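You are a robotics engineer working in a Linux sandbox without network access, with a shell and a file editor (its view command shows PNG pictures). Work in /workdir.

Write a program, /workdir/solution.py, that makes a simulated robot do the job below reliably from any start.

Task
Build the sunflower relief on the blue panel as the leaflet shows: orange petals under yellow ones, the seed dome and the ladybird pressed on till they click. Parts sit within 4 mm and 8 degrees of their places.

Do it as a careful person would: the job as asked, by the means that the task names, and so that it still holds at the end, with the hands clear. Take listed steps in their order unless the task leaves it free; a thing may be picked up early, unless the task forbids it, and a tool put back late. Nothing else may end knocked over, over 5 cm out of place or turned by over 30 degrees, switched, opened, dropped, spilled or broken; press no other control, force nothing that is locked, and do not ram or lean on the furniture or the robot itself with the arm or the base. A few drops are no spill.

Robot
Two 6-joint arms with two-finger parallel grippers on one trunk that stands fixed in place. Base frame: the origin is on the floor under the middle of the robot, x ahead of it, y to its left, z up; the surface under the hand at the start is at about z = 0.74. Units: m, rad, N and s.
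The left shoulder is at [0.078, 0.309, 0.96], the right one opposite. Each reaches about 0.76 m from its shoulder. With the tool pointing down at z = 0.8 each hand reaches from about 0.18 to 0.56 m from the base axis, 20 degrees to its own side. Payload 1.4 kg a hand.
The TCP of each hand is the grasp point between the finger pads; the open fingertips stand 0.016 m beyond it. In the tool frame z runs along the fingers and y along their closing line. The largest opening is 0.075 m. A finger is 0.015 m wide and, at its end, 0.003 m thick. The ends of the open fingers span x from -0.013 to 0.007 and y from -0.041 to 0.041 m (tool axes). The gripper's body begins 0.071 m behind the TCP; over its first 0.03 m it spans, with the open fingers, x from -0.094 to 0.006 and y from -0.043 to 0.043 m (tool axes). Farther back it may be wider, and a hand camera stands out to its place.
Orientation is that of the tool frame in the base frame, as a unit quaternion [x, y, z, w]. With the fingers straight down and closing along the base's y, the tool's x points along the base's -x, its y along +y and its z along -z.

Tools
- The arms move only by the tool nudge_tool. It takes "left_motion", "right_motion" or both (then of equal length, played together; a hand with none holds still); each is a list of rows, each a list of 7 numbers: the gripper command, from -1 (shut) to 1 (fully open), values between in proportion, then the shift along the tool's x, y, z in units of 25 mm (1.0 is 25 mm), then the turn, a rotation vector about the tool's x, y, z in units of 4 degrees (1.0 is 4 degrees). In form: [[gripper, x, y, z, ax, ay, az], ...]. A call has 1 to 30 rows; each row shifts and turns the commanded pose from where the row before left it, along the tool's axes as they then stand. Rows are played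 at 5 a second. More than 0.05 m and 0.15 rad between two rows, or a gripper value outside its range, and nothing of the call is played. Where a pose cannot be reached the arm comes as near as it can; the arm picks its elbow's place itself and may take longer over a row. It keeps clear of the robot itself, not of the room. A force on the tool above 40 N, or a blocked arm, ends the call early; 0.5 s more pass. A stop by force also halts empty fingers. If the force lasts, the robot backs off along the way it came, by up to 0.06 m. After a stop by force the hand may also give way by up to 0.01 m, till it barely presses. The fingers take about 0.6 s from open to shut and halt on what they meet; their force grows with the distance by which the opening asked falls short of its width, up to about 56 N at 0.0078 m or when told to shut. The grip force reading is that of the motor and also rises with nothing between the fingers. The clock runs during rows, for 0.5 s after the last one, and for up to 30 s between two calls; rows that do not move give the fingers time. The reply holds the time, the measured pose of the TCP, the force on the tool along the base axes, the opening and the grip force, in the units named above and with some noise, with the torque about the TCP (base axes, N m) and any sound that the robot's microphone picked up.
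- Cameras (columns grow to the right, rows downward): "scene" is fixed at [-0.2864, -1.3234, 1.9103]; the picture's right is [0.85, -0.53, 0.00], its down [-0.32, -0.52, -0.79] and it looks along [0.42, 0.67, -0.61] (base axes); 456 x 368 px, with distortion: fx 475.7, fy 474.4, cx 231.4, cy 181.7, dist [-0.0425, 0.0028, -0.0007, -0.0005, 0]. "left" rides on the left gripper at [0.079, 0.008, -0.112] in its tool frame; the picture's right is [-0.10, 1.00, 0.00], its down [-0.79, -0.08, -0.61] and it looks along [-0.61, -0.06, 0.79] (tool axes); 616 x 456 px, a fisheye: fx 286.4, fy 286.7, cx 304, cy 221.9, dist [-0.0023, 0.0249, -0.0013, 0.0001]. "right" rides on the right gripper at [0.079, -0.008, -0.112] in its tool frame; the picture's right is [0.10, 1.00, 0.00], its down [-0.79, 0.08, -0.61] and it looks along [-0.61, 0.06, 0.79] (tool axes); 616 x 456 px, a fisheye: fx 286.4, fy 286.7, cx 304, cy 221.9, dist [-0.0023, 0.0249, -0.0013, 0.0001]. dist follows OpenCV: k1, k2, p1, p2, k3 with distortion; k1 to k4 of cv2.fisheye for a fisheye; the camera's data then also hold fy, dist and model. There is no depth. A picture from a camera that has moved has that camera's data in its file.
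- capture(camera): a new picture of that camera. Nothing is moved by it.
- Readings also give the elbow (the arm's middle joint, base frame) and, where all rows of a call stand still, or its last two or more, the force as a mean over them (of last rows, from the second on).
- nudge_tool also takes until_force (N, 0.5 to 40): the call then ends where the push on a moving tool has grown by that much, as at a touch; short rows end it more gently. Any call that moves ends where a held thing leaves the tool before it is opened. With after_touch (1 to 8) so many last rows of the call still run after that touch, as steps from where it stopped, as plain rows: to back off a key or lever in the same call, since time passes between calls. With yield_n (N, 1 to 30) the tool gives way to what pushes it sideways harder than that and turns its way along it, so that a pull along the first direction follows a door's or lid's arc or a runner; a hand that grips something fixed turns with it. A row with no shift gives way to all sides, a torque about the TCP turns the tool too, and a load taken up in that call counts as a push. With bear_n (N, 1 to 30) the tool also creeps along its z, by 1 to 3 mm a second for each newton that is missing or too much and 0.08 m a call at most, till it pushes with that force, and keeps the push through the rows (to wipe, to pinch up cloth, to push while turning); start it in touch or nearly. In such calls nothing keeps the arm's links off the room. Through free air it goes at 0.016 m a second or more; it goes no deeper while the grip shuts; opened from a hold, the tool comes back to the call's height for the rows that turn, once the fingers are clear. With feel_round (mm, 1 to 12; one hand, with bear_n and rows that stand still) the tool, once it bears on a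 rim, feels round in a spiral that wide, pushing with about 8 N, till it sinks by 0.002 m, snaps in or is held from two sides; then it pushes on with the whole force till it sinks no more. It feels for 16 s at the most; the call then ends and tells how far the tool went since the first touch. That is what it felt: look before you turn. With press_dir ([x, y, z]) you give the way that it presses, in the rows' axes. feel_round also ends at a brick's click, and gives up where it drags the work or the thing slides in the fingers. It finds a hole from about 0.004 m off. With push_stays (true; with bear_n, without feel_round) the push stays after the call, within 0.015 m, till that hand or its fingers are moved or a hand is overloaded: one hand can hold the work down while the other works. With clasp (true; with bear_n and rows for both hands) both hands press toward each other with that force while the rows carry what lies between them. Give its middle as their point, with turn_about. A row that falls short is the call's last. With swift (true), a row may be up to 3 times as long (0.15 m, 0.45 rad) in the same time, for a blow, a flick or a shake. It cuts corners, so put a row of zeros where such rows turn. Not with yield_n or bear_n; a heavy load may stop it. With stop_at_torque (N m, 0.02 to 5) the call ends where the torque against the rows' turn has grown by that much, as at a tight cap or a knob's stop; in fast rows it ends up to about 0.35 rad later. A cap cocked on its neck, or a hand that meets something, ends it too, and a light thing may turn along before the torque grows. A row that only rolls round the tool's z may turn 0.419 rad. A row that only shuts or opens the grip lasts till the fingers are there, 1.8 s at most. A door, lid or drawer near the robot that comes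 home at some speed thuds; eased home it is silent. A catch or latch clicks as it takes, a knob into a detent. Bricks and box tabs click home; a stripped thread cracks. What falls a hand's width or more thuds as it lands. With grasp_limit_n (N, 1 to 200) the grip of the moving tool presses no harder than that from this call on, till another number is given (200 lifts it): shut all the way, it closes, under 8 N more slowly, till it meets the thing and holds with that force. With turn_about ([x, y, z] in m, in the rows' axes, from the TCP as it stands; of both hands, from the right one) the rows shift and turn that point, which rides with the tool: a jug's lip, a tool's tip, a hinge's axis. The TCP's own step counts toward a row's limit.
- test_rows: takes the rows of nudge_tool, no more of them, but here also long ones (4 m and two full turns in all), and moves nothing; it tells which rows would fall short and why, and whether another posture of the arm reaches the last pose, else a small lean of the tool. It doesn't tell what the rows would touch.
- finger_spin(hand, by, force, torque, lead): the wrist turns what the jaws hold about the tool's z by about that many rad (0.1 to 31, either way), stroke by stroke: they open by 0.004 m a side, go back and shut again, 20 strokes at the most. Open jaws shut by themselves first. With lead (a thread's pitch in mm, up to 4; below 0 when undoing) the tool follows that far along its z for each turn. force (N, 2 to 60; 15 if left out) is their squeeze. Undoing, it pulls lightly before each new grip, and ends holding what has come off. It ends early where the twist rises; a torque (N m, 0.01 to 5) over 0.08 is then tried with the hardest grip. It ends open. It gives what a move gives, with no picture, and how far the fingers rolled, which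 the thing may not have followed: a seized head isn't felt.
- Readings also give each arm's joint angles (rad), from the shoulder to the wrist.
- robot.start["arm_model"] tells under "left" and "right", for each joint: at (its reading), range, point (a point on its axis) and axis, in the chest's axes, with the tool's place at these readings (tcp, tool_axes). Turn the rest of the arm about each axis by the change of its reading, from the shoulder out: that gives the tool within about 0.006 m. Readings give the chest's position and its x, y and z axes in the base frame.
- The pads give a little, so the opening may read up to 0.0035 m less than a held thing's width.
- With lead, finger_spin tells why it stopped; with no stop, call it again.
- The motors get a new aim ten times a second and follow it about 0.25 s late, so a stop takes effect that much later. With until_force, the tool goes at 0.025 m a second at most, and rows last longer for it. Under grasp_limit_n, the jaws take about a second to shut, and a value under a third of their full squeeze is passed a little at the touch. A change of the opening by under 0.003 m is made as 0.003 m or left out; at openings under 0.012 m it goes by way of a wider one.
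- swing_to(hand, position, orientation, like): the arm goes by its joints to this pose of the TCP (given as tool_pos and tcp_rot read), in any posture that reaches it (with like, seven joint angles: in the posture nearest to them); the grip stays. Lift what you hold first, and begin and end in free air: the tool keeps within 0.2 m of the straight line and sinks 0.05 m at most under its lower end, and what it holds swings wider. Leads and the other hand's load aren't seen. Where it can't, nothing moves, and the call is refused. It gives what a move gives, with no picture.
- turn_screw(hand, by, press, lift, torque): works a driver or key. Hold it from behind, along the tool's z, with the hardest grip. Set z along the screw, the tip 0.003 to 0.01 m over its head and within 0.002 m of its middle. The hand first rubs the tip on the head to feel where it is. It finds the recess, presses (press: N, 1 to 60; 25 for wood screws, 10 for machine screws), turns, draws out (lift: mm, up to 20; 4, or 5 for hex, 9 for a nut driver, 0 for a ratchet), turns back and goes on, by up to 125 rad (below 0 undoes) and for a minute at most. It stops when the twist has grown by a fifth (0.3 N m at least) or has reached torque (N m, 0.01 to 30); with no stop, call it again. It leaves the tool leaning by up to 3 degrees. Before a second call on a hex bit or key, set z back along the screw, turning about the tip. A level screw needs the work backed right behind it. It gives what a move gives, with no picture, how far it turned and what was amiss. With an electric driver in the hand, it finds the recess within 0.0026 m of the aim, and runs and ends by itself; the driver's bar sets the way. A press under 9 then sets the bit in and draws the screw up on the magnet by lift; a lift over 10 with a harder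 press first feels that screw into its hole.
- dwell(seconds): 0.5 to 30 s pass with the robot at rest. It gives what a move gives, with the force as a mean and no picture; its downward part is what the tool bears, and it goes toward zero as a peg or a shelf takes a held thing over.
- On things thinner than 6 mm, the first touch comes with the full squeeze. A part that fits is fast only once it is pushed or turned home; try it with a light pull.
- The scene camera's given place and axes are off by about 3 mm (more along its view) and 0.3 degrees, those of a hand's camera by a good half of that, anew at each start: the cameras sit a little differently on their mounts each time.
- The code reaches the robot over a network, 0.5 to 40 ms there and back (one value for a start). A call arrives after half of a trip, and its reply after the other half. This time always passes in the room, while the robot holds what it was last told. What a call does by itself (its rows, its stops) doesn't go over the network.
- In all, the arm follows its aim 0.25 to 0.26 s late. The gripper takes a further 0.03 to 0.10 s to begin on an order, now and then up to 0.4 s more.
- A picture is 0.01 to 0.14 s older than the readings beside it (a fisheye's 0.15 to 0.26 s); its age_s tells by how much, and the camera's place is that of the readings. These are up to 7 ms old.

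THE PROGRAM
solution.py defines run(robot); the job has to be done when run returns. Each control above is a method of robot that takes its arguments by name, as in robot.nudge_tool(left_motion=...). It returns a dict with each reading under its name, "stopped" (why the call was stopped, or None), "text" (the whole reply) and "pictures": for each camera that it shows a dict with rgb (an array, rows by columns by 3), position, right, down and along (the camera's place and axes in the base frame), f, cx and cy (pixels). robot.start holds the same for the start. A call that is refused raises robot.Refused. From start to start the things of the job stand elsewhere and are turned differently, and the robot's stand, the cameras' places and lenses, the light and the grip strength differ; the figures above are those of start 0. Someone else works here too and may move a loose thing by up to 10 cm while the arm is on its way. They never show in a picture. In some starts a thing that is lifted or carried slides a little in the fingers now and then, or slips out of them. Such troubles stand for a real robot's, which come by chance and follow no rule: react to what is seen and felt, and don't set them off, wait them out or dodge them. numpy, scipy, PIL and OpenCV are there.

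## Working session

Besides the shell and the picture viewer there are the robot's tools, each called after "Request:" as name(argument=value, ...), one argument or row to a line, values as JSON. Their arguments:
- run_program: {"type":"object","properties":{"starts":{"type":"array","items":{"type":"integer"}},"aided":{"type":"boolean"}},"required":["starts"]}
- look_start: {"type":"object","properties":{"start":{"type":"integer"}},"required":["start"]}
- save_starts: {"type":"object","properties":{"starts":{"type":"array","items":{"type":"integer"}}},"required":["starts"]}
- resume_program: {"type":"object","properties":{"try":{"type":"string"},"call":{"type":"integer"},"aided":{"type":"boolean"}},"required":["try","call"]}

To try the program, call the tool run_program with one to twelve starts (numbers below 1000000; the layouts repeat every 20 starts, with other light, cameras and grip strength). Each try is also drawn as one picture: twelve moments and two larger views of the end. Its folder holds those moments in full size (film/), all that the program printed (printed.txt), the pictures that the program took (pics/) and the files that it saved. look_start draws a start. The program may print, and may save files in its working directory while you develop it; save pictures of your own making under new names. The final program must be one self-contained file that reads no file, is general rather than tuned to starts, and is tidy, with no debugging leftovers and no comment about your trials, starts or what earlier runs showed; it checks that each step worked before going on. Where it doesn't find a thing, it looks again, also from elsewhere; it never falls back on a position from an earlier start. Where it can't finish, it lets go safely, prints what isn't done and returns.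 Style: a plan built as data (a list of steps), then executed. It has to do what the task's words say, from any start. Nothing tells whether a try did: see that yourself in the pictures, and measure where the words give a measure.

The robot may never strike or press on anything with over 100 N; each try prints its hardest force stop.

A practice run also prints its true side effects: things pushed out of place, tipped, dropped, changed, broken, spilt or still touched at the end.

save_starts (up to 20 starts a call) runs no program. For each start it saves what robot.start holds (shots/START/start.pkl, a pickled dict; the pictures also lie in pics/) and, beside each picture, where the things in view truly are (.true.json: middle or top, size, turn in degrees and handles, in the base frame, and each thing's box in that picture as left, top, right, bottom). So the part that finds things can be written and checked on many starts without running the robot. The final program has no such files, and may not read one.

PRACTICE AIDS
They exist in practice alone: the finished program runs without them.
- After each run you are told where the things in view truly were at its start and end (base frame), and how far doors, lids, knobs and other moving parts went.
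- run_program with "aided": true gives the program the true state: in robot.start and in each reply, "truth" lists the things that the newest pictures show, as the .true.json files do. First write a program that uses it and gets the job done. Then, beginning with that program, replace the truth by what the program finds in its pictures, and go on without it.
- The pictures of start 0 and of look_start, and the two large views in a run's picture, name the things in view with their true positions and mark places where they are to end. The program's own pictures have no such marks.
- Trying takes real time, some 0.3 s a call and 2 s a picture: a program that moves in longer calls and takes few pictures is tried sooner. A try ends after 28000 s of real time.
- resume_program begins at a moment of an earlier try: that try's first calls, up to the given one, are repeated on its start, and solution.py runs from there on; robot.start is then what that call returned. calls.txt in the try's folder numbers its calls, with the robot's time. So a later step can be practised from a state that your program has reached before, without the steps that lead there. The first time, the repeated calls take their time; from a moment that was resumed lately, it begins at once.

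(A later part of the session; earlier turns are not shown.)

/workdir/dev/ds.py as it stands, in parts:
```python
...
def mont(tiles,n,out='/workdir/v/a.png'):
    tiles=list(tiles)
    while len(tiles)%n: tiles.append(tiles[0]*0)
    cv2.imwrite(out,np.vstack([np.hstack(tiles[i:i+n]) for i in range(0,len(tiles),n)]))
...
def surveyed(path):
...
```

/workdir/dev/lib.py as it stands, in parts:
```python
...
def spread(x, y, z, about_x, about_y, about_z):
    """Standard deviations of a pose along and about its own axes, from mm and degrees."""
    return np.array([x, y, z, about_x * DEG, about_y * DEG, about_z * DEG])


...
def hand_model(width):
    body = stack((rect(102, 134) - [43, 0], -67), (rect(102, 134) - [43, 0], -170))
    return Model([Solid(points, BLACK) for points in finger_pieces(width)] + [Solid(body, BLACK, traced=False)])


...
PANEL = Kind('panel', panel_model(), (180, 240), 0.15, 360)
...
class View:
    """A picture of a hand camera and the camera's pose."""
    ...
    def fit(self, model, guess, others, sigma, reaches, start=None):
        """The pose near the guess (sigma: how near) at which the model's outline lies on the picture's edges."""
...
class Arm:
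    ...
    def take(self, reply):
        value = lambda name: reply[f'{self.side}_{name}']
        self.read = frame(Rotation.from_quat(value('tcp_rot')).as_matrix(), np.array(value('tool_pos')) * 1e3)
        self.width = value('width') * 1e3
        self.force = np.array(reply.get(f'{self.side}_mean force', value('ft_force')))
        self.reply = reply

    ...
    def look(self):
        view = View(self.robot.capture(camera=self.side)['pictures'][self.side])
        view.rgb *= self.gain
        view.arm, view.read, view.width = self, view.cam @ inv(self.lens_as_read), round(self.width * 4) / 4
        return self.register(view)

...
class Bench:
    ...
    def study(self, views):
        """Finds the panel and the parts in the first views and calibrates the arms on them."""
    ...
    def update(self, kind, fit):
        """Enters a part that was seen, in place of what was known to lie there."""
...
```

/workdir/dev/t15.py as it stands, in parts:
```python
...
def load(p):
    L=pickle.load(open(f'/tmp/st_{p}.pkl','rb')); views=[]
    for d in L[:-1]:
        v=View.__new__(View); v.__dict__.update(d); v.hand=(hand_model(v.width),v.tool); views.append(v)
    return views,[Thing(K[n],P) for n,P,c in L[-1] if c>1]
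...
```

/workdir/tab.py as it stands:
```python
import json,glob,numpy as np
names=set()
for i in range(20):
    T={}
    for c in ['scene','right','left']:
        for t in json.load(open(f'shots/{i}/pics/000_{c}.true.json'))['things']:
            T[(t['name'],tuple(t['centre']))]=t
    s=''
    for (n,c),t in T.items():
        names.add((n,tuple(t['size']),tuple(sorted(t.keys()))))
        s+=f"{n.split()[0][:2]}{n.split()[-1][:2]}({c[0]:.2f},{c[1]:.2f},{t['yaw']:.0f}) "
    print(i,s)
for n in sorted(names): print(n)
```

View /workdir/start0/pics/000_scene.png

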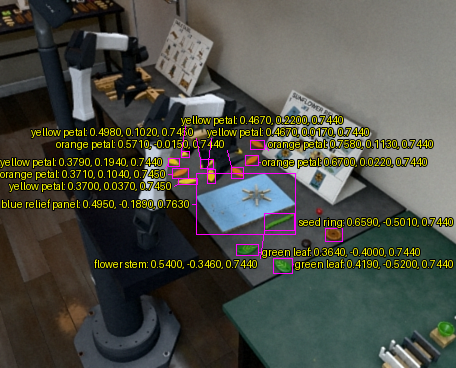

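```bash
cd /workdir; python tab.py | cut -c1-260; cat dev/mk.py dev/t15.py; cat dev/shape.py; ls runs; ls v | head -50; cat up.py
```

```text
0 blpa(0.49,-0.19,-93) orpe(0.57,-0.01,-85) orpe(0.68,0.23,-175) orpe(0.56,0.21,-59) orpe(0.37,0.10,8) orpe(0.67,0.02,17) orpe(0.76,0.11,-81) yepe(0.37,0.04,159) yepe(0.38,0.19,105) yepe(0.47,0.02,-119) yepe(0.50,0.10,17) yepe(0.47,0.22,-159) grle(0.36,-0.40,-
1 blpa(0.41,-0.18,-89) orpe(0.33,-0.03,-22) orpe(0.44,0.05,-173) orpe(0.46,0.16,-179) orpe(0.29,0.12,13) orpe(0.66,0.08,-13) orpe(0.58,0.00,-21) yepe(0.27,0.05,169) yepe(0.32,0.19,167) yepe(0.48,-0.01,-180) yepe(0.40,0.10,-1) yepe(0.49,0.23,23) yepe(0.60,0.25,
2 blpa(0.47,-0.12,-91) orpe(0.33,0.02,6) orpe(0.48,0.17,-88) orpe(0.54,0.17,92) orpe(0.72,0.15,135) orpe(0.60,0.09,-169) orpe(0.34,0.30,-20) yepe(0.32,0.08,177) yepe(0.32,0.21,-166) yepe(0.43,0.06,-10) yepe(0.37,0.15,4) yepe(0.53,0.03,0) yepe(0.54,0.28,24) grl
3 blpa(0.41,-0.09,-91) orpe(0.34,0.07,-8) orpe(0.31,0.28,-79) orpe(0.41,0.32,167) orpe(0.28,0.21,2) orpe(0.60,0.35,147) orpe(0.51,0.17,149) yepe(0.28,0.14,-160) yepe(0.27,0.36,-1) yepe(0.38,0.14,-22) yepe(0.39,0.23,-8) yepe(0.48,0.08,-3) yepe(0.56,0.26,164) gr
4 blpa(0.51,-0.28,-90) orpe(0.73,-0.05,-121) orpe(0.48,0.11,-101) orpe(0.37,0.02,-98) orpe(0.36,-0.12,-172) orpe(0.61,-0.06,-180) orpe(0.59,0.11,57) yepe(0.47,-0.07,-178) yepe(0.36,0.13,-2) yepe(0.47,-0.12,-5) yepe(0.62,0.02,177) yepe(0.57,-0.13,6) yepe(0.74,0
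5 blpa(0.39,-0.23,-91) orpe(0.25,-0.04,-112) orpe(0.56,0.19,151) orpe(0.25,0.20,159) orpe(0.26,0.04,-2) orpe(0.46,-0.01,177) orpe(0.41,0.10,-173) yepe(0.36,0.04,5) yepe(0.24,0.12,13) yepe(0.35,-0.06,110) yepe(0.43,0.17,167) yepe(0.44,-0.09,1) yepe(0.57,0.06,-6
6 blpa(0.36,-0.17,-88) orpe(0.23,-0.01,2) orpe(0.37,0.04,-173) orpe(0.33,0.21,89) orpe(0.24,0.14,152) orpe(0.55,0.12,92) orpe(0.47,0.12,-3) yepe(0.26,0.06,-179) yepe(0.23,0.26,-2) yepe(0.37,-0.02,2) yepe(0.36,0.11,-141) yepe(0.49,0.00,-26) yepe(0.41,0.21,-155)
7 blpa(0.41,-0.12,-90) orpe(0.26,0.03,-2) orpe(0.43,0.10,-163) orpe(0.37,0.33,96) orpe(0.27,0.17,-41) orpe(0.67,0.14,167) orpe(0.52,0.28,100) yepe(0.32,0.08,176) yepe(0.26,0.27,59) yepe(0.42,0.03,-9) yepe(0.50,0.18,20) yepe(0.53,0.10,173) yepe(0.62,0.25,-115) 
8 blpa(0.36,-0.12,-91) orpe(0.22,0.03,2) orpe(0.59,0.11,168) orpe(0.26,0.28,-21) orpe(0.23,0.20,11) orpe(0.46,0.11,-3) orpe(0.63,0.19,-161) yepe(0.21,0.13,170) yepe(0.31,0.14,-83) yepe(0.35,0.03,-1) yepe(0.42,0.28,-157) yepe(0.53,0.03,3) yepe(0.50,0.20,-163) g
9 blpa(0.43,-0.13,-89) orpe(0.27,0.02,-15) orpe(0.28,0.17,167) orpe(0.42,0.28,-26) orpe(0.38,0.21,-169) orpe(0.54,0.08,-176) orpe(0.68,0.16,88) yepe(0.27,0.09,4) yepe(0.28,0.27,-132) yepe(0.41,0.07,-30) yepe(0.48,0.15,177) yepe(0.51,0.03,10) yepe(0.54,0.22,155
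10 blpa(0.36,-0.23,-87) orpe(0.21,0.15,17) orpe(0.32,-0.05,-164) orpe(0.33,0.24,-96) orpe(0.25,0.08,-12) orpe(0.63,0.07,-67) orpe(0.50,0.11,-171) yepe(0.22,-0.01,51) yepe(0.37,0.01,177) yepe(0.42,-0.07,170) yepe(0.38,0.09,-127) yepe(0.53,0.20,-35) yepe(0.48,0.
11 blpa(0.46,-0.12,-90) orpe(0.32,0.04,-4) orpe(0.44,0.11,177) orpe(0.45,0.22,-171) orpe(0.33,0.17,2) orpe(0.60,0.09,152) orpe(0.59,0.16,0) yepe(0.30,0.11,174) yepe(0.41,0.29,161) yepe(0.45,0.04,-24) yepe(0.45,0.16,0) yepe(0.56,0.03,2) yepe(0.67,0.25,106) grle
12 blpa(0.39,-0.22,-89) orpe(0.28,-0.06,4) orpe(0.40,-0.01,-172) orpe(0.37,0.16,75) orpe(0.27,0.09,-15) orpe(0.51,-0.01,162) orpe(0.51,0.06,-3) yepe(0.26,0.02,160) yepe(0.28,0.17,-110) yepe(0.39,-0.08,-5) yepe(0.38,0.06,-153) yepe(0.53,-0.07,-5) yepe(0.55,0.15
13 blpa(0.35,-0.23,-90) orpe(0.46,0.03,73) orpe(0.38,-0.01,176) orpe(0.35,0.17,134) orpe(0.27,0.04,-164) orpe(0.58,0.05,177) orpe(0.21,0.11,2) yepe(0.23,-0.04,9) yepe(0.22,0.19,-169) yepe(0.36,-0.06,-6) yepe(0.56,0.21,-25) yepe(0.47,-0.07,1) yepe(0.48,0.12,173
14 blpa(0.40,-0.27,-89) orpe(0.32,-0.11,11) orpe(0.39,-0.05,-169) orpe(0.40,0.13,-178) orpe(0.28,0.13,41) orpe(0.40,0.03,27) orpe(0.49,-0.04,5) yepe(0.28,-0.06,178) yepe(0.26,0.02,78) yepe(0.59,-0.09,87) yepe(0.67,0.14,28) yepe(0.51,-0.11,6) yepe(0.49,0.04,-82
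15 blpa(0.42,-0.08,-88) orpe(0.26,0.07,-2) orpe(0.41,0.16,179) orpe(0.45,0.29,98) orpe(0.28,0.23,9) orpe(0.58,0.15,169) orpe(0.52,0.21,-4) yepe(0.32,0.13,-178) yepe(0.29,0.31,129) yepe(0.40,0.08,-3) yepe(0.39,0.21,2) yepe(0.53,0.09,-11) yepe(0.63,0.25,15) grle
16 blpa(0.33,-0.23,-90) orpe(0.27,-0.07,1) orpe(0.41,0.01,-162) orpe(0.31,0.12,168) orpe(0.23,0.06,8) orpe(0.51,-0.08,-5) orpe(0.41,0.13,73) yepe(0.29,-0.02,179) yepe(0.32,0.18,173) yepe(0.57,0.04,-52) yepe(0.21,0.18,-50) yepe(0.38,-0.09,3) yepe(0.67,0.02,-170
17 blpa(0.48,-0.17,-90) orpe(0.39,-0.01,-3) orpe(0.50,0.03,179) orpe(0.43,0.24,-3) orpe(0.59,0.11,-173) orpe(0.61,0.05,175) orpe(0.73,0.12,73) yepe(0.38,0.04,178) yepe(0.35,0.16,-92) yepe(0.50,-0.02,-3) yepe(0.47,0.13,-122) yepe(0.64,-0.01,1) yepe(0.58,0.19,-1
18 blpa(0.40,-0.18,-89) orpe(0.27,-0.03,2) orpe(0.41,0.04,-175) orpe(0.52,0.14,-134) orpe(0.27,0.12,-19) orpe(0.51,0.03,174) orpe(0.32,0.24,3) yepe(0.27,0.03,-169) yepe(0.30,0.18,-171) yepe(0.41,-0.02,171) yepe(0.40,0.15,113) yepe(0.51,-0.02,0) yepe(0.42,0.24,
19 blpa(0.36,-0.24,-90) orpe(0.23,-0.08,2) orpe(0.34,-0.07,165) orpe(0.34,0.15,24) orpe(0.23,0.07,-4) orpe(0.52,-0.08,-92) orpe(0.50,0.05,-3) yepe(0.35,0.01,-172) yepe(0.21,0.02,-174) yepe(0.45,-0.05,-114) yepe(0.36,0.08,-18) yepe(0.60,0.15,112) yepe(0.46,0.15
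('blue relief panel', (0.22, 0.31, 0.046), ('box', 'centre', 'foot_top_z', 'name', 'size', 'tilt', 'yaw'))
('flower stem', (0.019, 0.132, 0.008), ('box', 'centre', 'foot_top_z', 'name', 'size', 'tilt', 'yaw'))
('flower stem', (0.019, 0.132, 0.008), ('centre', 'foot_top_z', 'name', 'size', 'tilt', 'yaw'))
('green leaf', (0.073, 0.042, 0.009), ('box', 'centre', 'foot_top_z', 'name', 'size', 'tilt', 'yaw'))
('green leaf', (0.073, 0.042, 0.009), ('centre', 'foot_top_z', 'name', 'size', 'tilt', 'yaw'))
('orange petal', (0.08, 0.031, 0.009), ('box', 'centre', 'foot_top_z', 'name', 'size', 'tilt', 'yaw'))
('orange petal', (0.08, 0.031, 0.009), ('centre', 'foot_top_z', 'name', 'size', 'tilt', 'yaw'))
('seed ring', (0.058, 0.058, 0.008), ('box', 'centre', 'foot_top_z', 'name', 'size', 'tilt', 'yaw'))
('yellow petal', (0.08, 0.031, 0.009), ('box', 'centre', 'foot_top_z', 'name', 'size', 'tilt', 'yaw'))
('yellow petal', (0.08, 0.031, 0.009), ('centre', 'foot_top_z', 'name', 'size', 'tilt', 'yaw'))
from ds import *
import os
def studied(path):
    c='/tmp/st_'+path.split('/')[-2]+'.pkl'
    robot,arms,B,views=surveyed(path); B.study(views); return robot,arms,B,views
if __name__=='__main__':
  for p in sys.argv[1:]:
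    robot,arms,B,views=studied(f'../runs/{p}/log.pkl')
    pickle.dump([dict(rgb=v.rgb,cam=v.cam,tool=v.tool,width=v.width,focal=v.focal,centre=v.centre,dist=v.dist,free=v.free) for v in views]+[[(t.kind.name,t.pose,sum(s[1] is t for s in B.sightings)) for t in [B.panel]+B.loose]],open(f'/tmp/st_{p}.pkl','wb'))
from ds import *
import warnings; warnings.simplefilter('ignore')
K={k.name:k for k in PARTS+(PANEL,)}
def load(p):
    L=pickle.load(open(f'/tmp/st_{p}.pkl','rb')); views=[]
    for d in L[:-1]:
        v=View.__new__(View); v.__dict__.update(d); v.hand=(hand_model(v.width),v.tool); views.append(v)
    return views,[Thing(K[n],P) for n,P,c in L[-1] if c>1]
def carve(views,things):
    x,y=np.meshgrid(np.arange(100,1000,4.),np.arange(-800,640,4.),indexing='ij'); ground=np.stack([x,y,0*x+TABLE_Z],-1)
    rgbs=[];seen=[];kit=[]
    for v in views:
        uv=v.project(ground); rgbs.append(sample(cv2.GaussianBlur(v.rgb,(3,3),0),uv))
        rays=unit(ground[::2,::2]-v.cam[:3,3]).reshape(-1,3); big=lambda m: cv2.dilate(cv2.resize(m.reshape(x[::2,::2].shape).astype(np.uint8),x.shape[::-1],interpolation=cv2.INTER_NEAREST),np.ones((5,5),np.uint8))>0
        seen.append((sample(v.free,uv,cv2.INTER_NEAREST)>0)&~big(v.cast([v.hand],rays)[0]<np.inf))
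        kit.append(big(v.cast([t.body for t in things],rays)[0]<np.inf))
    rgbs,seen,kit=map(np.array,(rgbs,seen,kit)); tints=tint(rgbs)[...,:3]
    usual=np.nanmedian(np.where(seen[...,None],tints,np.nan),0)
    level=np.array([np.median(r[s&(x<600)&(x>200)&(abs(y+100)<450)&~k].max(-1)) for r,s,k in zip(rgbs,seen,kit)])
    bare=(rgbs.max(-1)<1.7*level[:,None,None])&(np.linalg.norm(tints-usual,axis=-1)<.06)
    odd=seen&~bare&~kit
    odd=np.array([cv2.dilate(cv2.morphologyEx(o.astype(np.uint8),cv2.MORPH_OPEN,np.ones((2,2),np.uint8)),np.ones((4,4),np.uint8)) for o in odd])>0
    state=np.where(odd,1,np.where(seen,-1,0)).astype(np.float32)
    H=np.zeros(x.shape); alive=np.ones(x.shape,bool)
    for h in np.arange(5,270,10):
        votes=[]
        for v,s in zip(views,state):
            e=v.cam[:3,3]; k=(e[2]-TABLE_Z)/max(e[2]-TABLE_Z-h,1e-3)
            votes.append(sample(s,np.stack([(e[1]+k*(y-e[1])+800)/4,(e[0]+k*(x-e[0])-100)/4],-1).clip(-9,9999),cv2.INTER_NEAREST))
        votes=np.array(votes); alive&=(votes.min(0)>=0)&(votes.max(0)>0); H[alive]=h+5
    return H,np.nanmedian(np.where(seen[...,None],rgbs,np.nan),0),state,rgbs
if __name__=='__main__':
  T=[]
  for p in sys.argv[1:]:
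    views,things=load(p); t=time.time(); H,m,state,rgbs=carve(views,things); print(time.time()-t)
    T+=[(np.nan_to_num(m)*1.5).clip(0,255).astype(np.uint8)[::-1,::-1,::-1],cv2.applyColorMap(H.clip(0,255).astype(np.uint8),cv2.COLORMAP_TURBO)[::-1,::-1]]
  mont([cv2.resize(t,None,fx=1.3,fy=1.3) for t in T],4)
from ds import *
def inset(xy,d):
    a=unit(xy-np.roll(xy,1,0)); b=unit(np.roll(xy,-1,0)-xy); na=a[:,::-1]*[-1,1]; nb=b[:,::-1]*[-1,1]
    return xy+d*(na+nb)/(1+(na*nb).sum(1))[:,None]
def plate(half,zs,ins,z,bi=0,bz=1):
    o=mirrored(half); return stack((inset(o,bi),0),(o,bz),(o,zs),(inset(o,ins),z))
PX=[-40,-27,-14,-7,0,7,14,21,28,35,40.5]
def petal(g): return [plate([(g.x0,g.w0)]+[(x,getattr(g,f'w{i}')) for i,x in enumerate(PX) if 0<i<10]+[(g.x1,0)],g.zs,g.ins,g.z,g.bi)]
P_petal=dict(x0=-40,x1=40.5,zs=7.5,ins=1.,z=9,bi=.1,**{f'w{i}':float(np.interp(x+53,*np.array(PRINTED_PETAL).T)) for i,x in enumerate(PX[:-1])})
LX=[-36.5,-34,-30,-25,-19,-12,-5,2,10,20,29,37]
def leaf(g): return [plate([(g.x0,g.w0)]+[(x,getattr(g,f'w{i}')) for i,x in enumerate(LX) if 0<i<11]+[(g.x1,0)],g.zs,g.ins,g.z,g.bi)]
P_leaf=dict(x0=-36.5,x1=37,zs=7.5,ins=1.,z=9,bi=.1,**{f'w{i}':float(np.interp(x+24.6,*np.array(PRINTED_LEAF).T)) for i,x in enumerate(LX[:-1])})
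def stem(g):
    t=np.linspace(0,1,13); m=np.c_[g.l*(t-.5),g.a*np.sin(2*np.pi*t)]; out=[]
    for i in range(12):
        q=lambda w: np.array([m[i]-[0,w],m[i+1]-[0,w],m[i+1]+[0,w],m[i]+[0,w]])
        out.append(stack((q(g.w/2),0),(q(g.w/2),g.zs),(q(g.w/2-g.ins),g.z)))
    return out
P_stem=dict(l=132,a=2.93,w=12.7,zs=7,ins=1,z=8)
def ring(g): return [stack((circle(g.d,32),0),(circle(g.d,32),g.zs),(circle(g.d-2*g.ins,32),g.z))]
P_ring=dict(d=58,zs=7,ins=1,z=8)
def dome(g): return [lathe((g.d0,0),(g.d1,g.z1),(g.d1*.9,g.z2),(g.d1*.7,g.z3),(g.d1*.35,g.z4))]
P_dome=dict(d0=34,d1=34,z1=9,z2=13,z3=16,z4=18)
def lady(g): return [stack(*[(circle(1)*[g.l*s,g.w*s],z) for s,z in((g.s0,0),(1,g.z1),(.9,g.z2),(.7,g.z3),(.35,g.z4))])]
P_lady=dict(l=25,w=22,s0=1,z1=5,z2=9,z3=12,z4=14)
def finger(g,width):
    tip=lambda x0,t,z,y0=0,x1=g.xf: level(np.array([[x1,y0],[x0,y0],[x0,t],[x1,t]]),z)
    xb=lambda z: g.xb-(16-z)*g.sl
    A=np.vstack([tip(xb(16),g.t0,16),tip(xb(g.z1),g.t1,g.z1,0,g.xf1)])
    B=np.vstack([tip(xb(g.z1),g.t1,g.z1,0,g.xf1),tip(xb(g.z2),g.t2,g.z2,g.y2,g.xf1),tip(xb(g.z2),g.t3,-58,g.y2,g.xf1)])
    return [(S+[0,width/2,0])*[1,s,1] for s in (1,-1) for S in (A,B)]
P_finger=dict(xf=6.5,xf1=6.5,xb=-5,sl=1.,t0=2.5,z1=-12,t1=8,z2=-45,t2=22,t3=23,y2=0.)
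def G(p): return type('o',(),p)
def dpoints(fn,p,keys,X,*a):
    V=np.vstack(fn(G(p),*a)); dV=np.stack([(np.vstack(fn(G({**p,k:p[k]+.01}),*a))-V)/.01 for k in keys],-1)
    out=[]
    for x in X:
        d=V-x; L=np.linalg.norm(d,axis=1); k=np.argsort(L)[:60]; u=unit(d[k]); c=u@u.T; i,j=np.unravel_index(c.argmin(),c.shape); i,j=k[i],k[j]
        out.append((dV[i]*L[j]+dV[j]*L[i])/(L[i]+L[j]))
    return np.array(out)
def bundle(fn,p,inst,fixed,reaches,sig=spread(.1,.1,.1,.05,.05,.05),free=(0,1,5),sp=1.):
    """inst: list of dict(pose,colour,views=[(view,others,args)])"""
    keys=[k for k in p if k not in fixed]; K=len(keys); nf=len(free)
    for reach in reaches:
        N=K+nf*len(inst); H=np.diag(np.r_[np.full(K,sp**-2.),np.tile([.05 if f<3 else 20 for f in free],len(inst))]); b=np.zeros(N); st=[]
        for n,I in enumerate(inst):
            for v,others,a in I['views']:
                M=Model([Solid(s,I['colour']) for s in fn(G(p),*a)]); pose=I['pose']
                X,nr,off,ok,_=v.edges(M,pose,others,reach)
                if ok.sum()<10: continue
                fr=ok.mean(); X,nr,off=X[ok],nr[ok],off[ok]; uv=v.project(apply(pose,X))
                g=np.stack([((v.project(apply(pose,X+.01*e))-uv)*nr).sum(1)/.01 for e in np.eye(3)],1); Jp=np.c_[g,np.cross(X,g)]
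                J=np.zeros((len(X),N)); J[:,:K]=np.einsum('nc,nck->nk',g,dpoints(fn,p,keys,X,*a)); J[:,K+nf*n:K+nf*n+nf]=Jp[:,free]
                sc=max(.3,reach/4); e=off
                for _ in range(2):
                    w=1/(sc*sc+e*e)/3; A=Jp.T@(Jp*w[:,None])+np.diag(sig**-2.); d=np.linalg.solve(A,Jp.T@(w*off)); e=off-Jp@d
                B=Jp.T@(J*w[:,None]); H+=J.T@(J*w[:,None])-B.T@np.linalg.solve(A,B); b+=J.T@(w*e); st.append((np.median(abs(e)),fr,len(X)))
        d=np.linalg.solve(H,b)
        for k,x in zip(keys,d): p[k]+=x
        for n,I in enumerate(inst):
            t=np.zeros(6); t[list(free)]=d[K+nf*n:K+nf*n+nf]; I['pose']=I['pose']@twist(t)
        print(reach,len(st),np.mean(st,0),abs(d[:K]).max().round(2))
    print({k:round(float(x),2) for k,x in p.items()}); print('  sd',np.sqrt(np.diag(np.linalg.inv(H)))[:K])
if __name__=='__main__':
    pos={16:[(255,-399,0),(449,-543,-40),(561,-326,0)],8:[(469,-266,0),(423,-400,130),(394,-302,0)],5:[(412,-530,0),(515,-465,0),(618,-495,0)],6:[(358,-408,0),(519,-494,-45),(444,-372,0)]}
    inst={k:[] for k in ['petal','leaf','stem','ring','dome','lady']}
    for s in pos:
        st,P,V=dataset(s)
        for v in V: handmask(v)
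        th=[(t['name'].split()[1],{'or':ORANGE,'ye':YELLOW}.get(t['name'][:2],GREEN),tpose(t)) for t in st['truth'] if 'panel' not in t['name'] and 'ring' not in t['name'] and not(s==5 and 'stem' in t['name'])]
        th+=[(k,c,flat(p[0],p[1],740,p[2])) for k,c,p in zip(['dome','lady','ring'],[BROWN,RED,TAN],pos[s])]
        for k,c,M in th:
            vs=[(np.linalg.norm(v.cam[:3,3]-M[:3,3]),v) for v in V if sample(v.free,v.project(apply(M,level(circle(40),5)))[None],0).min()>0]
            vs=[(v,[(PANEL,P)],()) for d,v in sorted(vs,key=lambda x:x[0])[:8] if d<(260 if k=='petal' else 330)]
            if len(vs)>1: inst[k].append(dict(pose=M,colour=c,views=vs))
    for k in sys.argv[1:]:
        print(k,len(inst[k])); bundle(globals()[k],globals()['P_'+k],inst[k],{'petal':['x0'],'leaf':['x0']}.get(k,[]),[6,4,3,2,2,2],sp=.7)
        M=lambda c: Model([Solid(s,c) for s in globals()[k](G(globals()['P_'+k]))])
        T=[crop(v,I['pose'][:3,3],*{'petal':(75,2),'leaf':(75,2),'stem':(150,1),'ring':(75,2)}.get(k,(30,5)),pts=apply(I['pose'],v.edges(M(I['colour']),I['pose'],o,2)[0])) for I in inst[k][:5] for v,o,_ in I['views'][:2]]
        mont(T,5,f'/workdir/v/s_{k}.png')
002_start1
003_start6
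004_start6
005_start16
005_start5
005_start6
005_start8
006_start5
007_start5
008_start12
008_start3
008_start4
008_start7
009_start16
009_start19
010_start13
010_start16
010_start19
a.png
b.png
d16_0.png
d16_1.png
d16_10.png
d16_11.png
d16_12.png
d16_13.png
d16_14.png
d16_15.png
d16_16.png
d16_17.png
d16_18.png
d16_19.png
d16_2.png
d16_20.png
d16_21.png
d16_22.png
d16_23.png
d16_24.png
d16_25.png
d16_26.png
d16_27.png
d16_28.png
d16_29.png
d16_3.png
d16_30.png
d16_31.png
d16_32.png
d16_33.png
d16_34.png
d16_35.png
d16_36.png
d16_37.png
d16_38.png
d16_39.png
d16_4.png
d16_40.png
d16_41.png
d16_5.png
d16_6.png
d16_7.png
d16_8.png
d16_9.png
d5_0.png
d5_1.png
d5_10.png
d5_11.png
d5_12.png
d5_13.png
import sys,cv2,numpy as np
# up.py out scale [rot] files...
out,sc,rot=sys.argv[1],float(sys.argv[2]),int(sys.argv[3])
ims=[]
for f in sys.argv[4:]:
    crop=None
    if ':' in f: f,c=f.split(':'); crop=[int(x) for x in c.split(',')]
    im=cv2.imread(f)
    if crop: im=im[crop[1]:crop[3],crop[0]:crop[2]]
    if rot: im=im[::-1,::-1]
    ims.append(cv2.resize(im,None,fx=sc,fy=sc,interpolation=cv2.INTER_CUBIC))
n=2 if len(ims)<=4 else 3
if len(ims)==1:n=1
while len(ims)%n: ims.append(ims[0]*0)
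cv2.imwrite(out,np.vstack([np.hstack(ims[i:i+n]) for i in range(0,len(ims),n)]))
```

```bash
cd /workdir/dev; cat t16.py t17.py; cat > m1.py <<'E'
from ds import *
T=[]
for run,idx in (('010_start16',(71,75,89,95)),('010_start19',(94,)),('010_start13',(72,76,102))):
    st,log=pickle.load(open(f'../runs/{run}/log.pkl','rb'))
    for i in idx:
        while log[i][0]!='capture': i+=1
        im=log[i][2]['pictures']['right']['rgb']
        r=im[...,0].astype(int); m=((r>2.2*im[...,1])&(r>2.2*im[...,2])&(r>70)).astype(np.uint8)
        m[:100]=0; m[330:]=0; m[:,:180]=0; m[:,420:]=0
        n,l,s,c=cv2.connectedComponentsWithStats(m); k=s[1:,4].argmax()+1; u=c[k].astype(int)
        t=im[u[1]-45:u[1]+45,u[0]-45:u[0]+45]; T.append(cv2.resize((255*(t/255)**.65).astype(np.uint8),None,fx=3.6,fy=3.6,interpolation=cv2.INTER_CUBIC)[::-1,::-1,::-1])
mont(T,4)
E
python m1.py
```

```text
from t15 import *
views,things=load('010_start19'); 
def tri(obs):
    A=0;b=0
    for v,(u,w) in obs:
        d=views[v].rays(np.array([615.-u,455-w])); P=np.eye(3)-np.outer(d,d); A=A+P; b=b+P@views[v].cam[:3,3]
    return np.linalg.solve(A,b)
print(tri([(8,(1248-1232,274)),(9,(74,652-456)),(10,(810-616,853-456)),(11,(1540-1232,695-456))]))
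print(tri([(9,(66,693-456)),(10,(850-616,901-456)),(11,(1556-1232,733-456))]))
print('painting',tri([(9,(41,678-456)),(11,(1484-1232,733-456))]))
print(things[0].pose[:3,3])
from ds import *
pos={16:(449,-543,-40),8:(423,-400,130),5:(515,-465,0),6:(519,-494,-45)}
S=LADYBIRD.model.solids[0]; T=[]
for s in pos:
    st,P,V=dataset(s)
    M=flat(*pos[s][:2],740,pos[s][2])
    for v in V: handmask(v)
    vs=sorted([(np.linalg.norm(v.cam[:3,3]-M[:3,3]),v) for v in V if sample(v.free,v.project(apply(M,level(circle(40),5)))[None],0).min()>0],key=lambda x:x[0])[:4]
    for d,v in vs:
        f=v.fit(LADYBIRD.model,M,[],spread(4,4,.2,.1,.1,.1),(7,4,2,2))
        gx,gy=np.meshgrid(np.arange(-16,16,.125),np.arange(16,-16,-.125)); top=np.stack([gx,gy,0*gx],-1).reshape(-1,3)
        up=S.planes[S.planes[:,2]>.05]; top[:,2]=(-(top@up[:,:3].T+up[:,3])/up[:,2]).min(1).clip(3)
        im=sample(v.rgb,v.project(apply(f.pose,top)).reshape(*gx.shape,2),cv2.INTER_CUBIC)
        im=(255*(im.clip(0,255)/255)**.6).astype(np.uint8)[...,::-1].copy(); e=apply(inv(f.pose),v.cam[:3,3]); cv2.putText(im,f'{s} {e.round()}',(3,15),0,.45,(255,255,255)); T.append(im)
    while len(T)%4: T.append(T[0]*0)
mont(T,4)
```

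View /workdir/v/a.png

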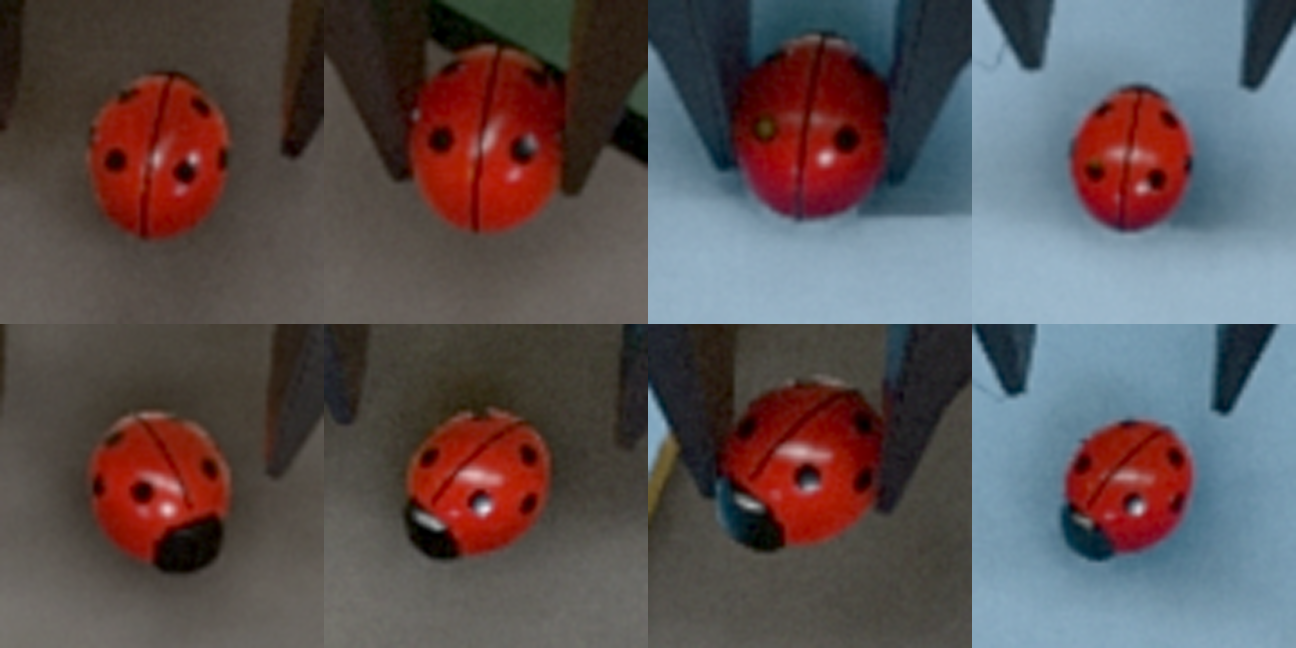

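```bash
cd /workdir/dev; cat > m2.py <<'E'
from ds import *
import os
def allviews(run):
    c=f'/tmp/all_{run}.pkl'
    if os.path.exists(c):
        L=pickle.load(open(c,'rb'))
    else:
        robot,arms,B,views=surveyed(f'../runs/{run}/log.pkl'); B.study(views); L={}
        P=B.panel.pose
        for i,(n,k,r) in enumerate(robot.log):
            if n=='nudge_tool':
                for a in arms: a.take(r)
            if n=='capture':
                robot.i=i; v=arms[k['camera']=='left'].look()
                f=v.fit(PANEL.model,P,[v.hand],spread(5,5,4,1,1,1),(12,7,4,2,2))
                L[i]=dict(rgb=v.rgb.astype(np.float16),cam=v.cam,tool=v.tool,width=v.width,focal=v.focal,centre=v.centre,dist=v.dist,free=v.free.astype(np.uint8),panel=f.pose,support=f.support,count=f.count,side=k['camera'],read=v.read)
        L['things']=[(t.kind.name,t.pose,sum(s[1] is t for s in B.sightings)) for t in [B.panel]+B.loose]
        pickle.dump(L,open(c,'wb'))
    out={}
    for i,d in L.items():
        if i=='things': out[i]=d; continue
        v=View.__new__(View); v.__dict__.update(d); v.rgb=v.rgb.astype(np.float32); v.free=v.free.astype(np.float32); v.hand=(hand_model(v.width),v.tool); out[i]=v
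    return out
if __name__=='__main__':
    for run in sys.argv[1:]:
        V=allviews(run); print(run,[(i,round(v.support,2),v.count) for i,v in V.items() if i!='things' and i>30])
        print([(n,P[:2,3].round(),c) for n,P,c in V['things'] if 'petal' not in n])
E
python m2.py 010_start16 010_start13 & python m2.py 010_start19 009_start16 009_start19 > /tmp/o2; wait; cat /tmp/o2; cat ../runs/010_start16/printed.txt | cut -c1-170
```

```text
010_start16 [(31, 0.92, 545), (33, 0.73, 341), (35, 0.74, 342), (37, 0.81, 372), (39, 0.82, 357), (41, 0.82, 358), (45, 0.82, 406), (48, 0.9, 406), (52, 0.86, 432), (54, 0.97, 829), (56, 0.97, 850), (58, 0.96, 841), (60, 0.96, 834), (62, 0.97, 847), (64, 0.97, 840), (68, 0.95, 733), (70, 0.85, 463), (72, 0.0, 0), (76, 0.0, 0), (78, 0.74, 418), (80, 0.69, 382), (82, 0.7, 393), (84, 0.71, 394), (86, 0.7, 386), (88, 0.69, 381), (90, 0.69, 377), (92, 0.7, 380), (96, 0.76, 420), (98, 0.0, 0), (101, 0.0, 0), (103, 0.0, 0), (105, 0.0, 0), (109, 0.94, 355), (111, 0.92, 332), (113, 0.91, 329)]
[('panel', array([ 317., -242.]), 11), ('stem', array([ 385., -409.]), 7), ('leaf', array([ 256., -582.]), 1), ('leaf', array([ 165., -487.]), 1), ('seed dome', array([ 233., -407.]), 2), ('seed ring', array([ 540., -341.]), 4), ('ladybird', array([ 424., -556.]), 3)]
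010_start13 [(31, 0.95, 587), (33, 0.77, 378), (35, 0.85, 424), (37, 0.81, 402), (39, 0.82, 400), (41, 0.83, 402), (43, 0.81, 393), (47, 0.83, 401), (49, 0.0, 0), (53, 0.0, 0), (55, 0.7, 604), (57, 0.66, 568), (59, 0.64, 547), (61, 0.65, 556), (63, 0.65, 558), (65, 0.63, 552), (69, 0.64, 515), (71, 0.87, 212), (73, 0.69, 432), (77, 0.7, 436), (79, 0.76, 442), (81, 0.71, 406), (83, 0.74, 422), (85, 0.73, 418), (87, 0.72, 404), (89, 0.72, 395), (91, 0.72, 398), (93, 0.72, 395), (95, 0.73, 395), (97, 0.72, 394), (99, 0.73, 395), (103, 0.76, 429), (105, 0.0, 0), (107, 0.0, 0), (109, 0.0, 0), (112, 0.0, 0), (114, 0.0, 0), (116, 0.0, 0)]
[('panel', array([ 352., -227.]), 11), ('stem', array([ 278., -400.]), 9), ('leaf', array([ 204., -494.]), 1), ('leaf', array([ 408., -494.]), 5), ('seed ring', array([ 509., -508.]), 5), ('seed dome', array([ 282., -482.]), 2), ('ladybird', array([ 403., -376.]), 5)]
010_start19 [(31, 0.93, 503), (33, 0.71, 335), (35, 0.76, 332), (37, 0.76, 334), (39, 0.77, 337), (41, 0.81, 375), (43, 0.81, 369), (47, 0.79, 375), (49, 0.98, 102), (53, 0.96, 148), (55, 0.7, 580), (57, 0.64, 530), (59, 0.65, 532), (61, 0.62, 517), (63, 0.61, 522), (67, 0.64, 508), (69, 0.72, 316), (73, 0.7, 353), (75, 0.62, 535), (77, 0.66, 578), (79, 0.64, 568), (81, 0.65, 590), (83, 0.65, 586), (85, 0.66, 592), (87, 0.65, 586), (89, 0.67, 599), (93, 0.65, 519), (95, 0.92, 162), (97, 0.0, 0), (99, 0.0, 0), (101, 0.0, 0), (104, 0.0, 0)]
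[('panel', array([ 348., -243.]), 11), ('stem', array([ 261., -393.]), 4), ('leaf', array([ 293., -527.]), 2), ('leaf', array([ 202., -514.]), 1), ('seed ring', array([ 423., -475.]), 5), ('seed dome', array([ 543., -398.]), 5), ('ladybird', array([ 513., -482.]), 5), ('stem', array([440., 410.]), 1)]
009_start16 [(31, 0.0, 0), (33, 0.98, 125), (36, 0.84, 767), (38, 0.84, 795), (40, 0.87, 846), (42, 0.88, 918), (44, 0.89, 941), (48, 0.83, 669), (50, 0.81, 75), (54, 0.72, 100), (56, 0.73, 517), (58, 0.77, 509), (60, 0.77, 512), (62, 0.79, 534), (64, 0.78, 522), (66, 0.78, 512), (68, 0.77, 505), (72, 0.82, 594), (74, 0.82, 441), (78, 0.79, 499), (80, 0.75, 761), (82, 0.74, 865), (84, 0.73, 845), (86, 0.76, 928), (88, 0.76, 937), (90, 0.76, 904), (94, 0.75, 698)]
[('panel', array([ 317., -242.]), 11), ('stem', array([ 384., -409.]), 7), ('leaf', array([ 256., -582.]), 1), ('leaf', array([ 165., -487.]), 1), ('seed dome', array([ 233., -407.]), 2), ('seed ring', array([ 540., -341.]), 4), ('ladybird', array([ 423., -557.]), 3)]
009_start19 [(31, 0.92, 413), (34, 0.83, 656), (36, 0.84, 666), (38, 0.87, 676), (40, 0.86, 674), (42, 0.86, 676), (44, 0.89, 693), (48, 0.9, 711), (50, 0.64, 216), (54, 0.82, 389), (56, 0.86, 830), (58, 0.86, 893), (60, 0.86, 838), (62, 0.87, 871), (64, 0.9, 928), (66, 0.9, 933), (70, 0.84, 714), (72, 0.77, 356), (76, 0.79, 473), (78, 0.75, 523), (80, 0.77, 508), (82, 0.78, 505), (84, 0.75, 481), (86, 0.78, 493), (90, 0.8, 591), (92, 0.64, 158)]
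[('panel', array([ 348., -242.]), 11), ('stem', array([ 261., -393.]), 4), ('leaf', array([ 293., -527.]), 2), ('leaf', array([ 202., -514.]), 1), ('seed ring', array([ 423., -475.]), 5), ('seed dome', array([ 544., -397.]), 5), ('ladybird', array([ 516., -480.]), 6)]
stem 0.39 180 0 0
 pre [ 1.9 -0.3  3.1  0.1  2.1 -0.2] 0.96 None
 down [0.1 0.  0. ] [-0.1 -0.3 -0.3] [-0.2 -0.1  1.9]
 held 11.8 11.8 [-0.  -0.4  0.7 -0.2  2.5 -0.3] 0.9 138
  high   [-2.1  1.4 28.5] [ 0.1 -1.  -0.4] hand [ 0.1  0.  -0.3 -0.1 -0.3 -0.1] 0.89 0.91 [0.1 0.  1.1] 34
  low    [-0.2  1.4 11.4] [-0.1  0.3  0.1] hand [ 0.2 -0.   0.5  0.   0.7 -0. ] 0.90 0.94 [-0.2 -0.6  2.6] 36
  low    [0.1 0.5 9.9] [ 0.  -0.3  0.2] hand [ 0.2  0.1 -0.6  0.2 -0.6 -0.1] 0.89 0.93 [-0.2  0.3  1.2] 38
  touch  [-0.3 -0.3  3.8] [ 0.2  0.9 -0. ] hand [-0.   0.  -0.1  0.2  1.  -0.2] 0.85 0.94 [-1.1  0.5  3.4] 40
  home   [-0.4 -0.2  2.6] [ 0.3  1.7 -0. ] hand [-0.2  0.   0.1  0.2  0.7  0. ] 0.86 0.94 [0.9 0.2 6.9] 42
{}
  left [-1.4 -0.   3.5  0.3  2.6  0.1] 1.0
seed ring 0.38 60 0 0
 pre [ 0.1 -4.4  4.8 -0.2 -0.1  0.4] 0.93 None
 down [ 0.1 -0.7  0.3] [ 2.4 -2.3  9.4] [-0.1  0.1  4. ]
 held 0.0 0.0 [0. 0. 0. 0. 0. 0.] 0.0 0
  high   [ 2.1  0.3 33.1] [ 0.2 -0.1 -0.1] hand [ 0. -0.  0.  0.  0.  0.] 0.00 0.97 [0. 0. 1.] 55
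  low    [ 0.5  0.1 20.9] [ 0.1  0.3 -0.1] hand [0. 0. 0. 0. 0. 0.] 0.00 0.98 [ 0.  -0.1  1. ] 57
  touch  [-0.2  0.1 19.5] [-0.   0.2 -0.1] hand [ 0. -0.  0.  0.  0.  0.] 0.00 0.98 [-0.  -0.6  5.5] 59
  wiggle [-0.3  0.1 19.5] [-0.1 -0.2 -0. ] hand [ 0. -0.  0.  0.  0.  0.] 0.00 0.97 [-1.8 -0.8  5. ] 61
  wiggle [-0.2  0.1 19.5] [-0.4 -0.   0.1] hand [0. 0. 0. 0. 0. 0.] 0.00 0.98 [-2.6 -0.8  5. ] 63
  home   [-0.2  0.1 19.5] [-0.4 -0.1  0.1] hand [ 0. -0. -0.  0.  0.  0.] 0.00 0.98 [ 0.  -1.1 14.1] 65
{}
  left [0. 0. 0. 0. 0. 0.] 0.0
seed dome 0.39 330 0 0
not seen
ladybird 0.39 0 0 0
 pre [ 2.5 -1.1  2.4  0.   0.  -4. ] 0.71 None
 down [ 0.1  0.1 -0.1] [-0.2  0.   4.3] [ 0.6 -0.2  3.5]
 held 20.1 20.1 [-1.1 -0.3  0.3  0.3 -2.3 -1.8] 0.84 37
  high   [ 1.2  1.6 25.4] [ 0.3 -0.1 -0.5] hand [ 0.2  0.1 -0.8  0.1  0.   0.1] 0.89 0.85 [ 0.2 -0.1  1.2] 79
  low    [0.1 1.2 9.6] [0.1 0.6 0.2] hand [ 0.4  0.  -0.8 -0.1  0.5  0.4] 0.91 0.85 [-1.1 -0.3  1.4] 81
  low    [ 1.4  0.7 10.4] [-0.1  0.   0.8] hand [ 0.1 -0.  -0.3  0.1  0.1  0.6] 0.90 0.86 [-0.3 -0.3  0.9] 83
  low    [-0.4  0.4 10. ] [0.  0.  0.7] hand [ 0.1  0.  -0.2  0.1  0.1  0.3] 0.95 0.86 [-0.2  0.3  1.3] 85
  touch  [-0.3 -0.5  2.2] [0.  0.3 0. ] hand [ 0.1  0.1 -0.3  0.1  0.3 -0.4] 0.95 0.87 [0.2 0.4 0.9] 87
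  home   [-0.2 -0.4  1.2] [ 0.1  0.7 -0.3] hand [ 0.   0.1  0.   0.1  0.4 -0.3] 0.95 0.86 [-0.8  0.   7.2] 89
{}
  push   [-0.3 -0.4  1. ] [ 0.1  0.9 -0.4] hand [-0.1  0.   0.   0.1  0.3  0. ] 0.95 0.86 [-0.2 -0.8 13.4] 91
  push   [-0.2 -0.2  0. ] [ 0.2  1.4 -0.1] hand [-0.  -0.  -0.1  0.1  0.5  0.2] 0.98 0.85 [-0.9 -0.8 18.3] 93
{'heard': 'snap'}
  left [ 0.4 -0.  -1.2  0.6  0.6  0.1] 0.87
drag yellow petal [563.1  20.9]
not seen
drag yellow petal [665.5   8.2]
touch [3.2 3.7 5.7] [-3.4 -1.9  2.2] [ 0.6  1.3  0.8 -0.1 -0.1 -1.5]
pulled [-59.2 -30.6  -4.7] [ 3.   1.6 -1.5]
```

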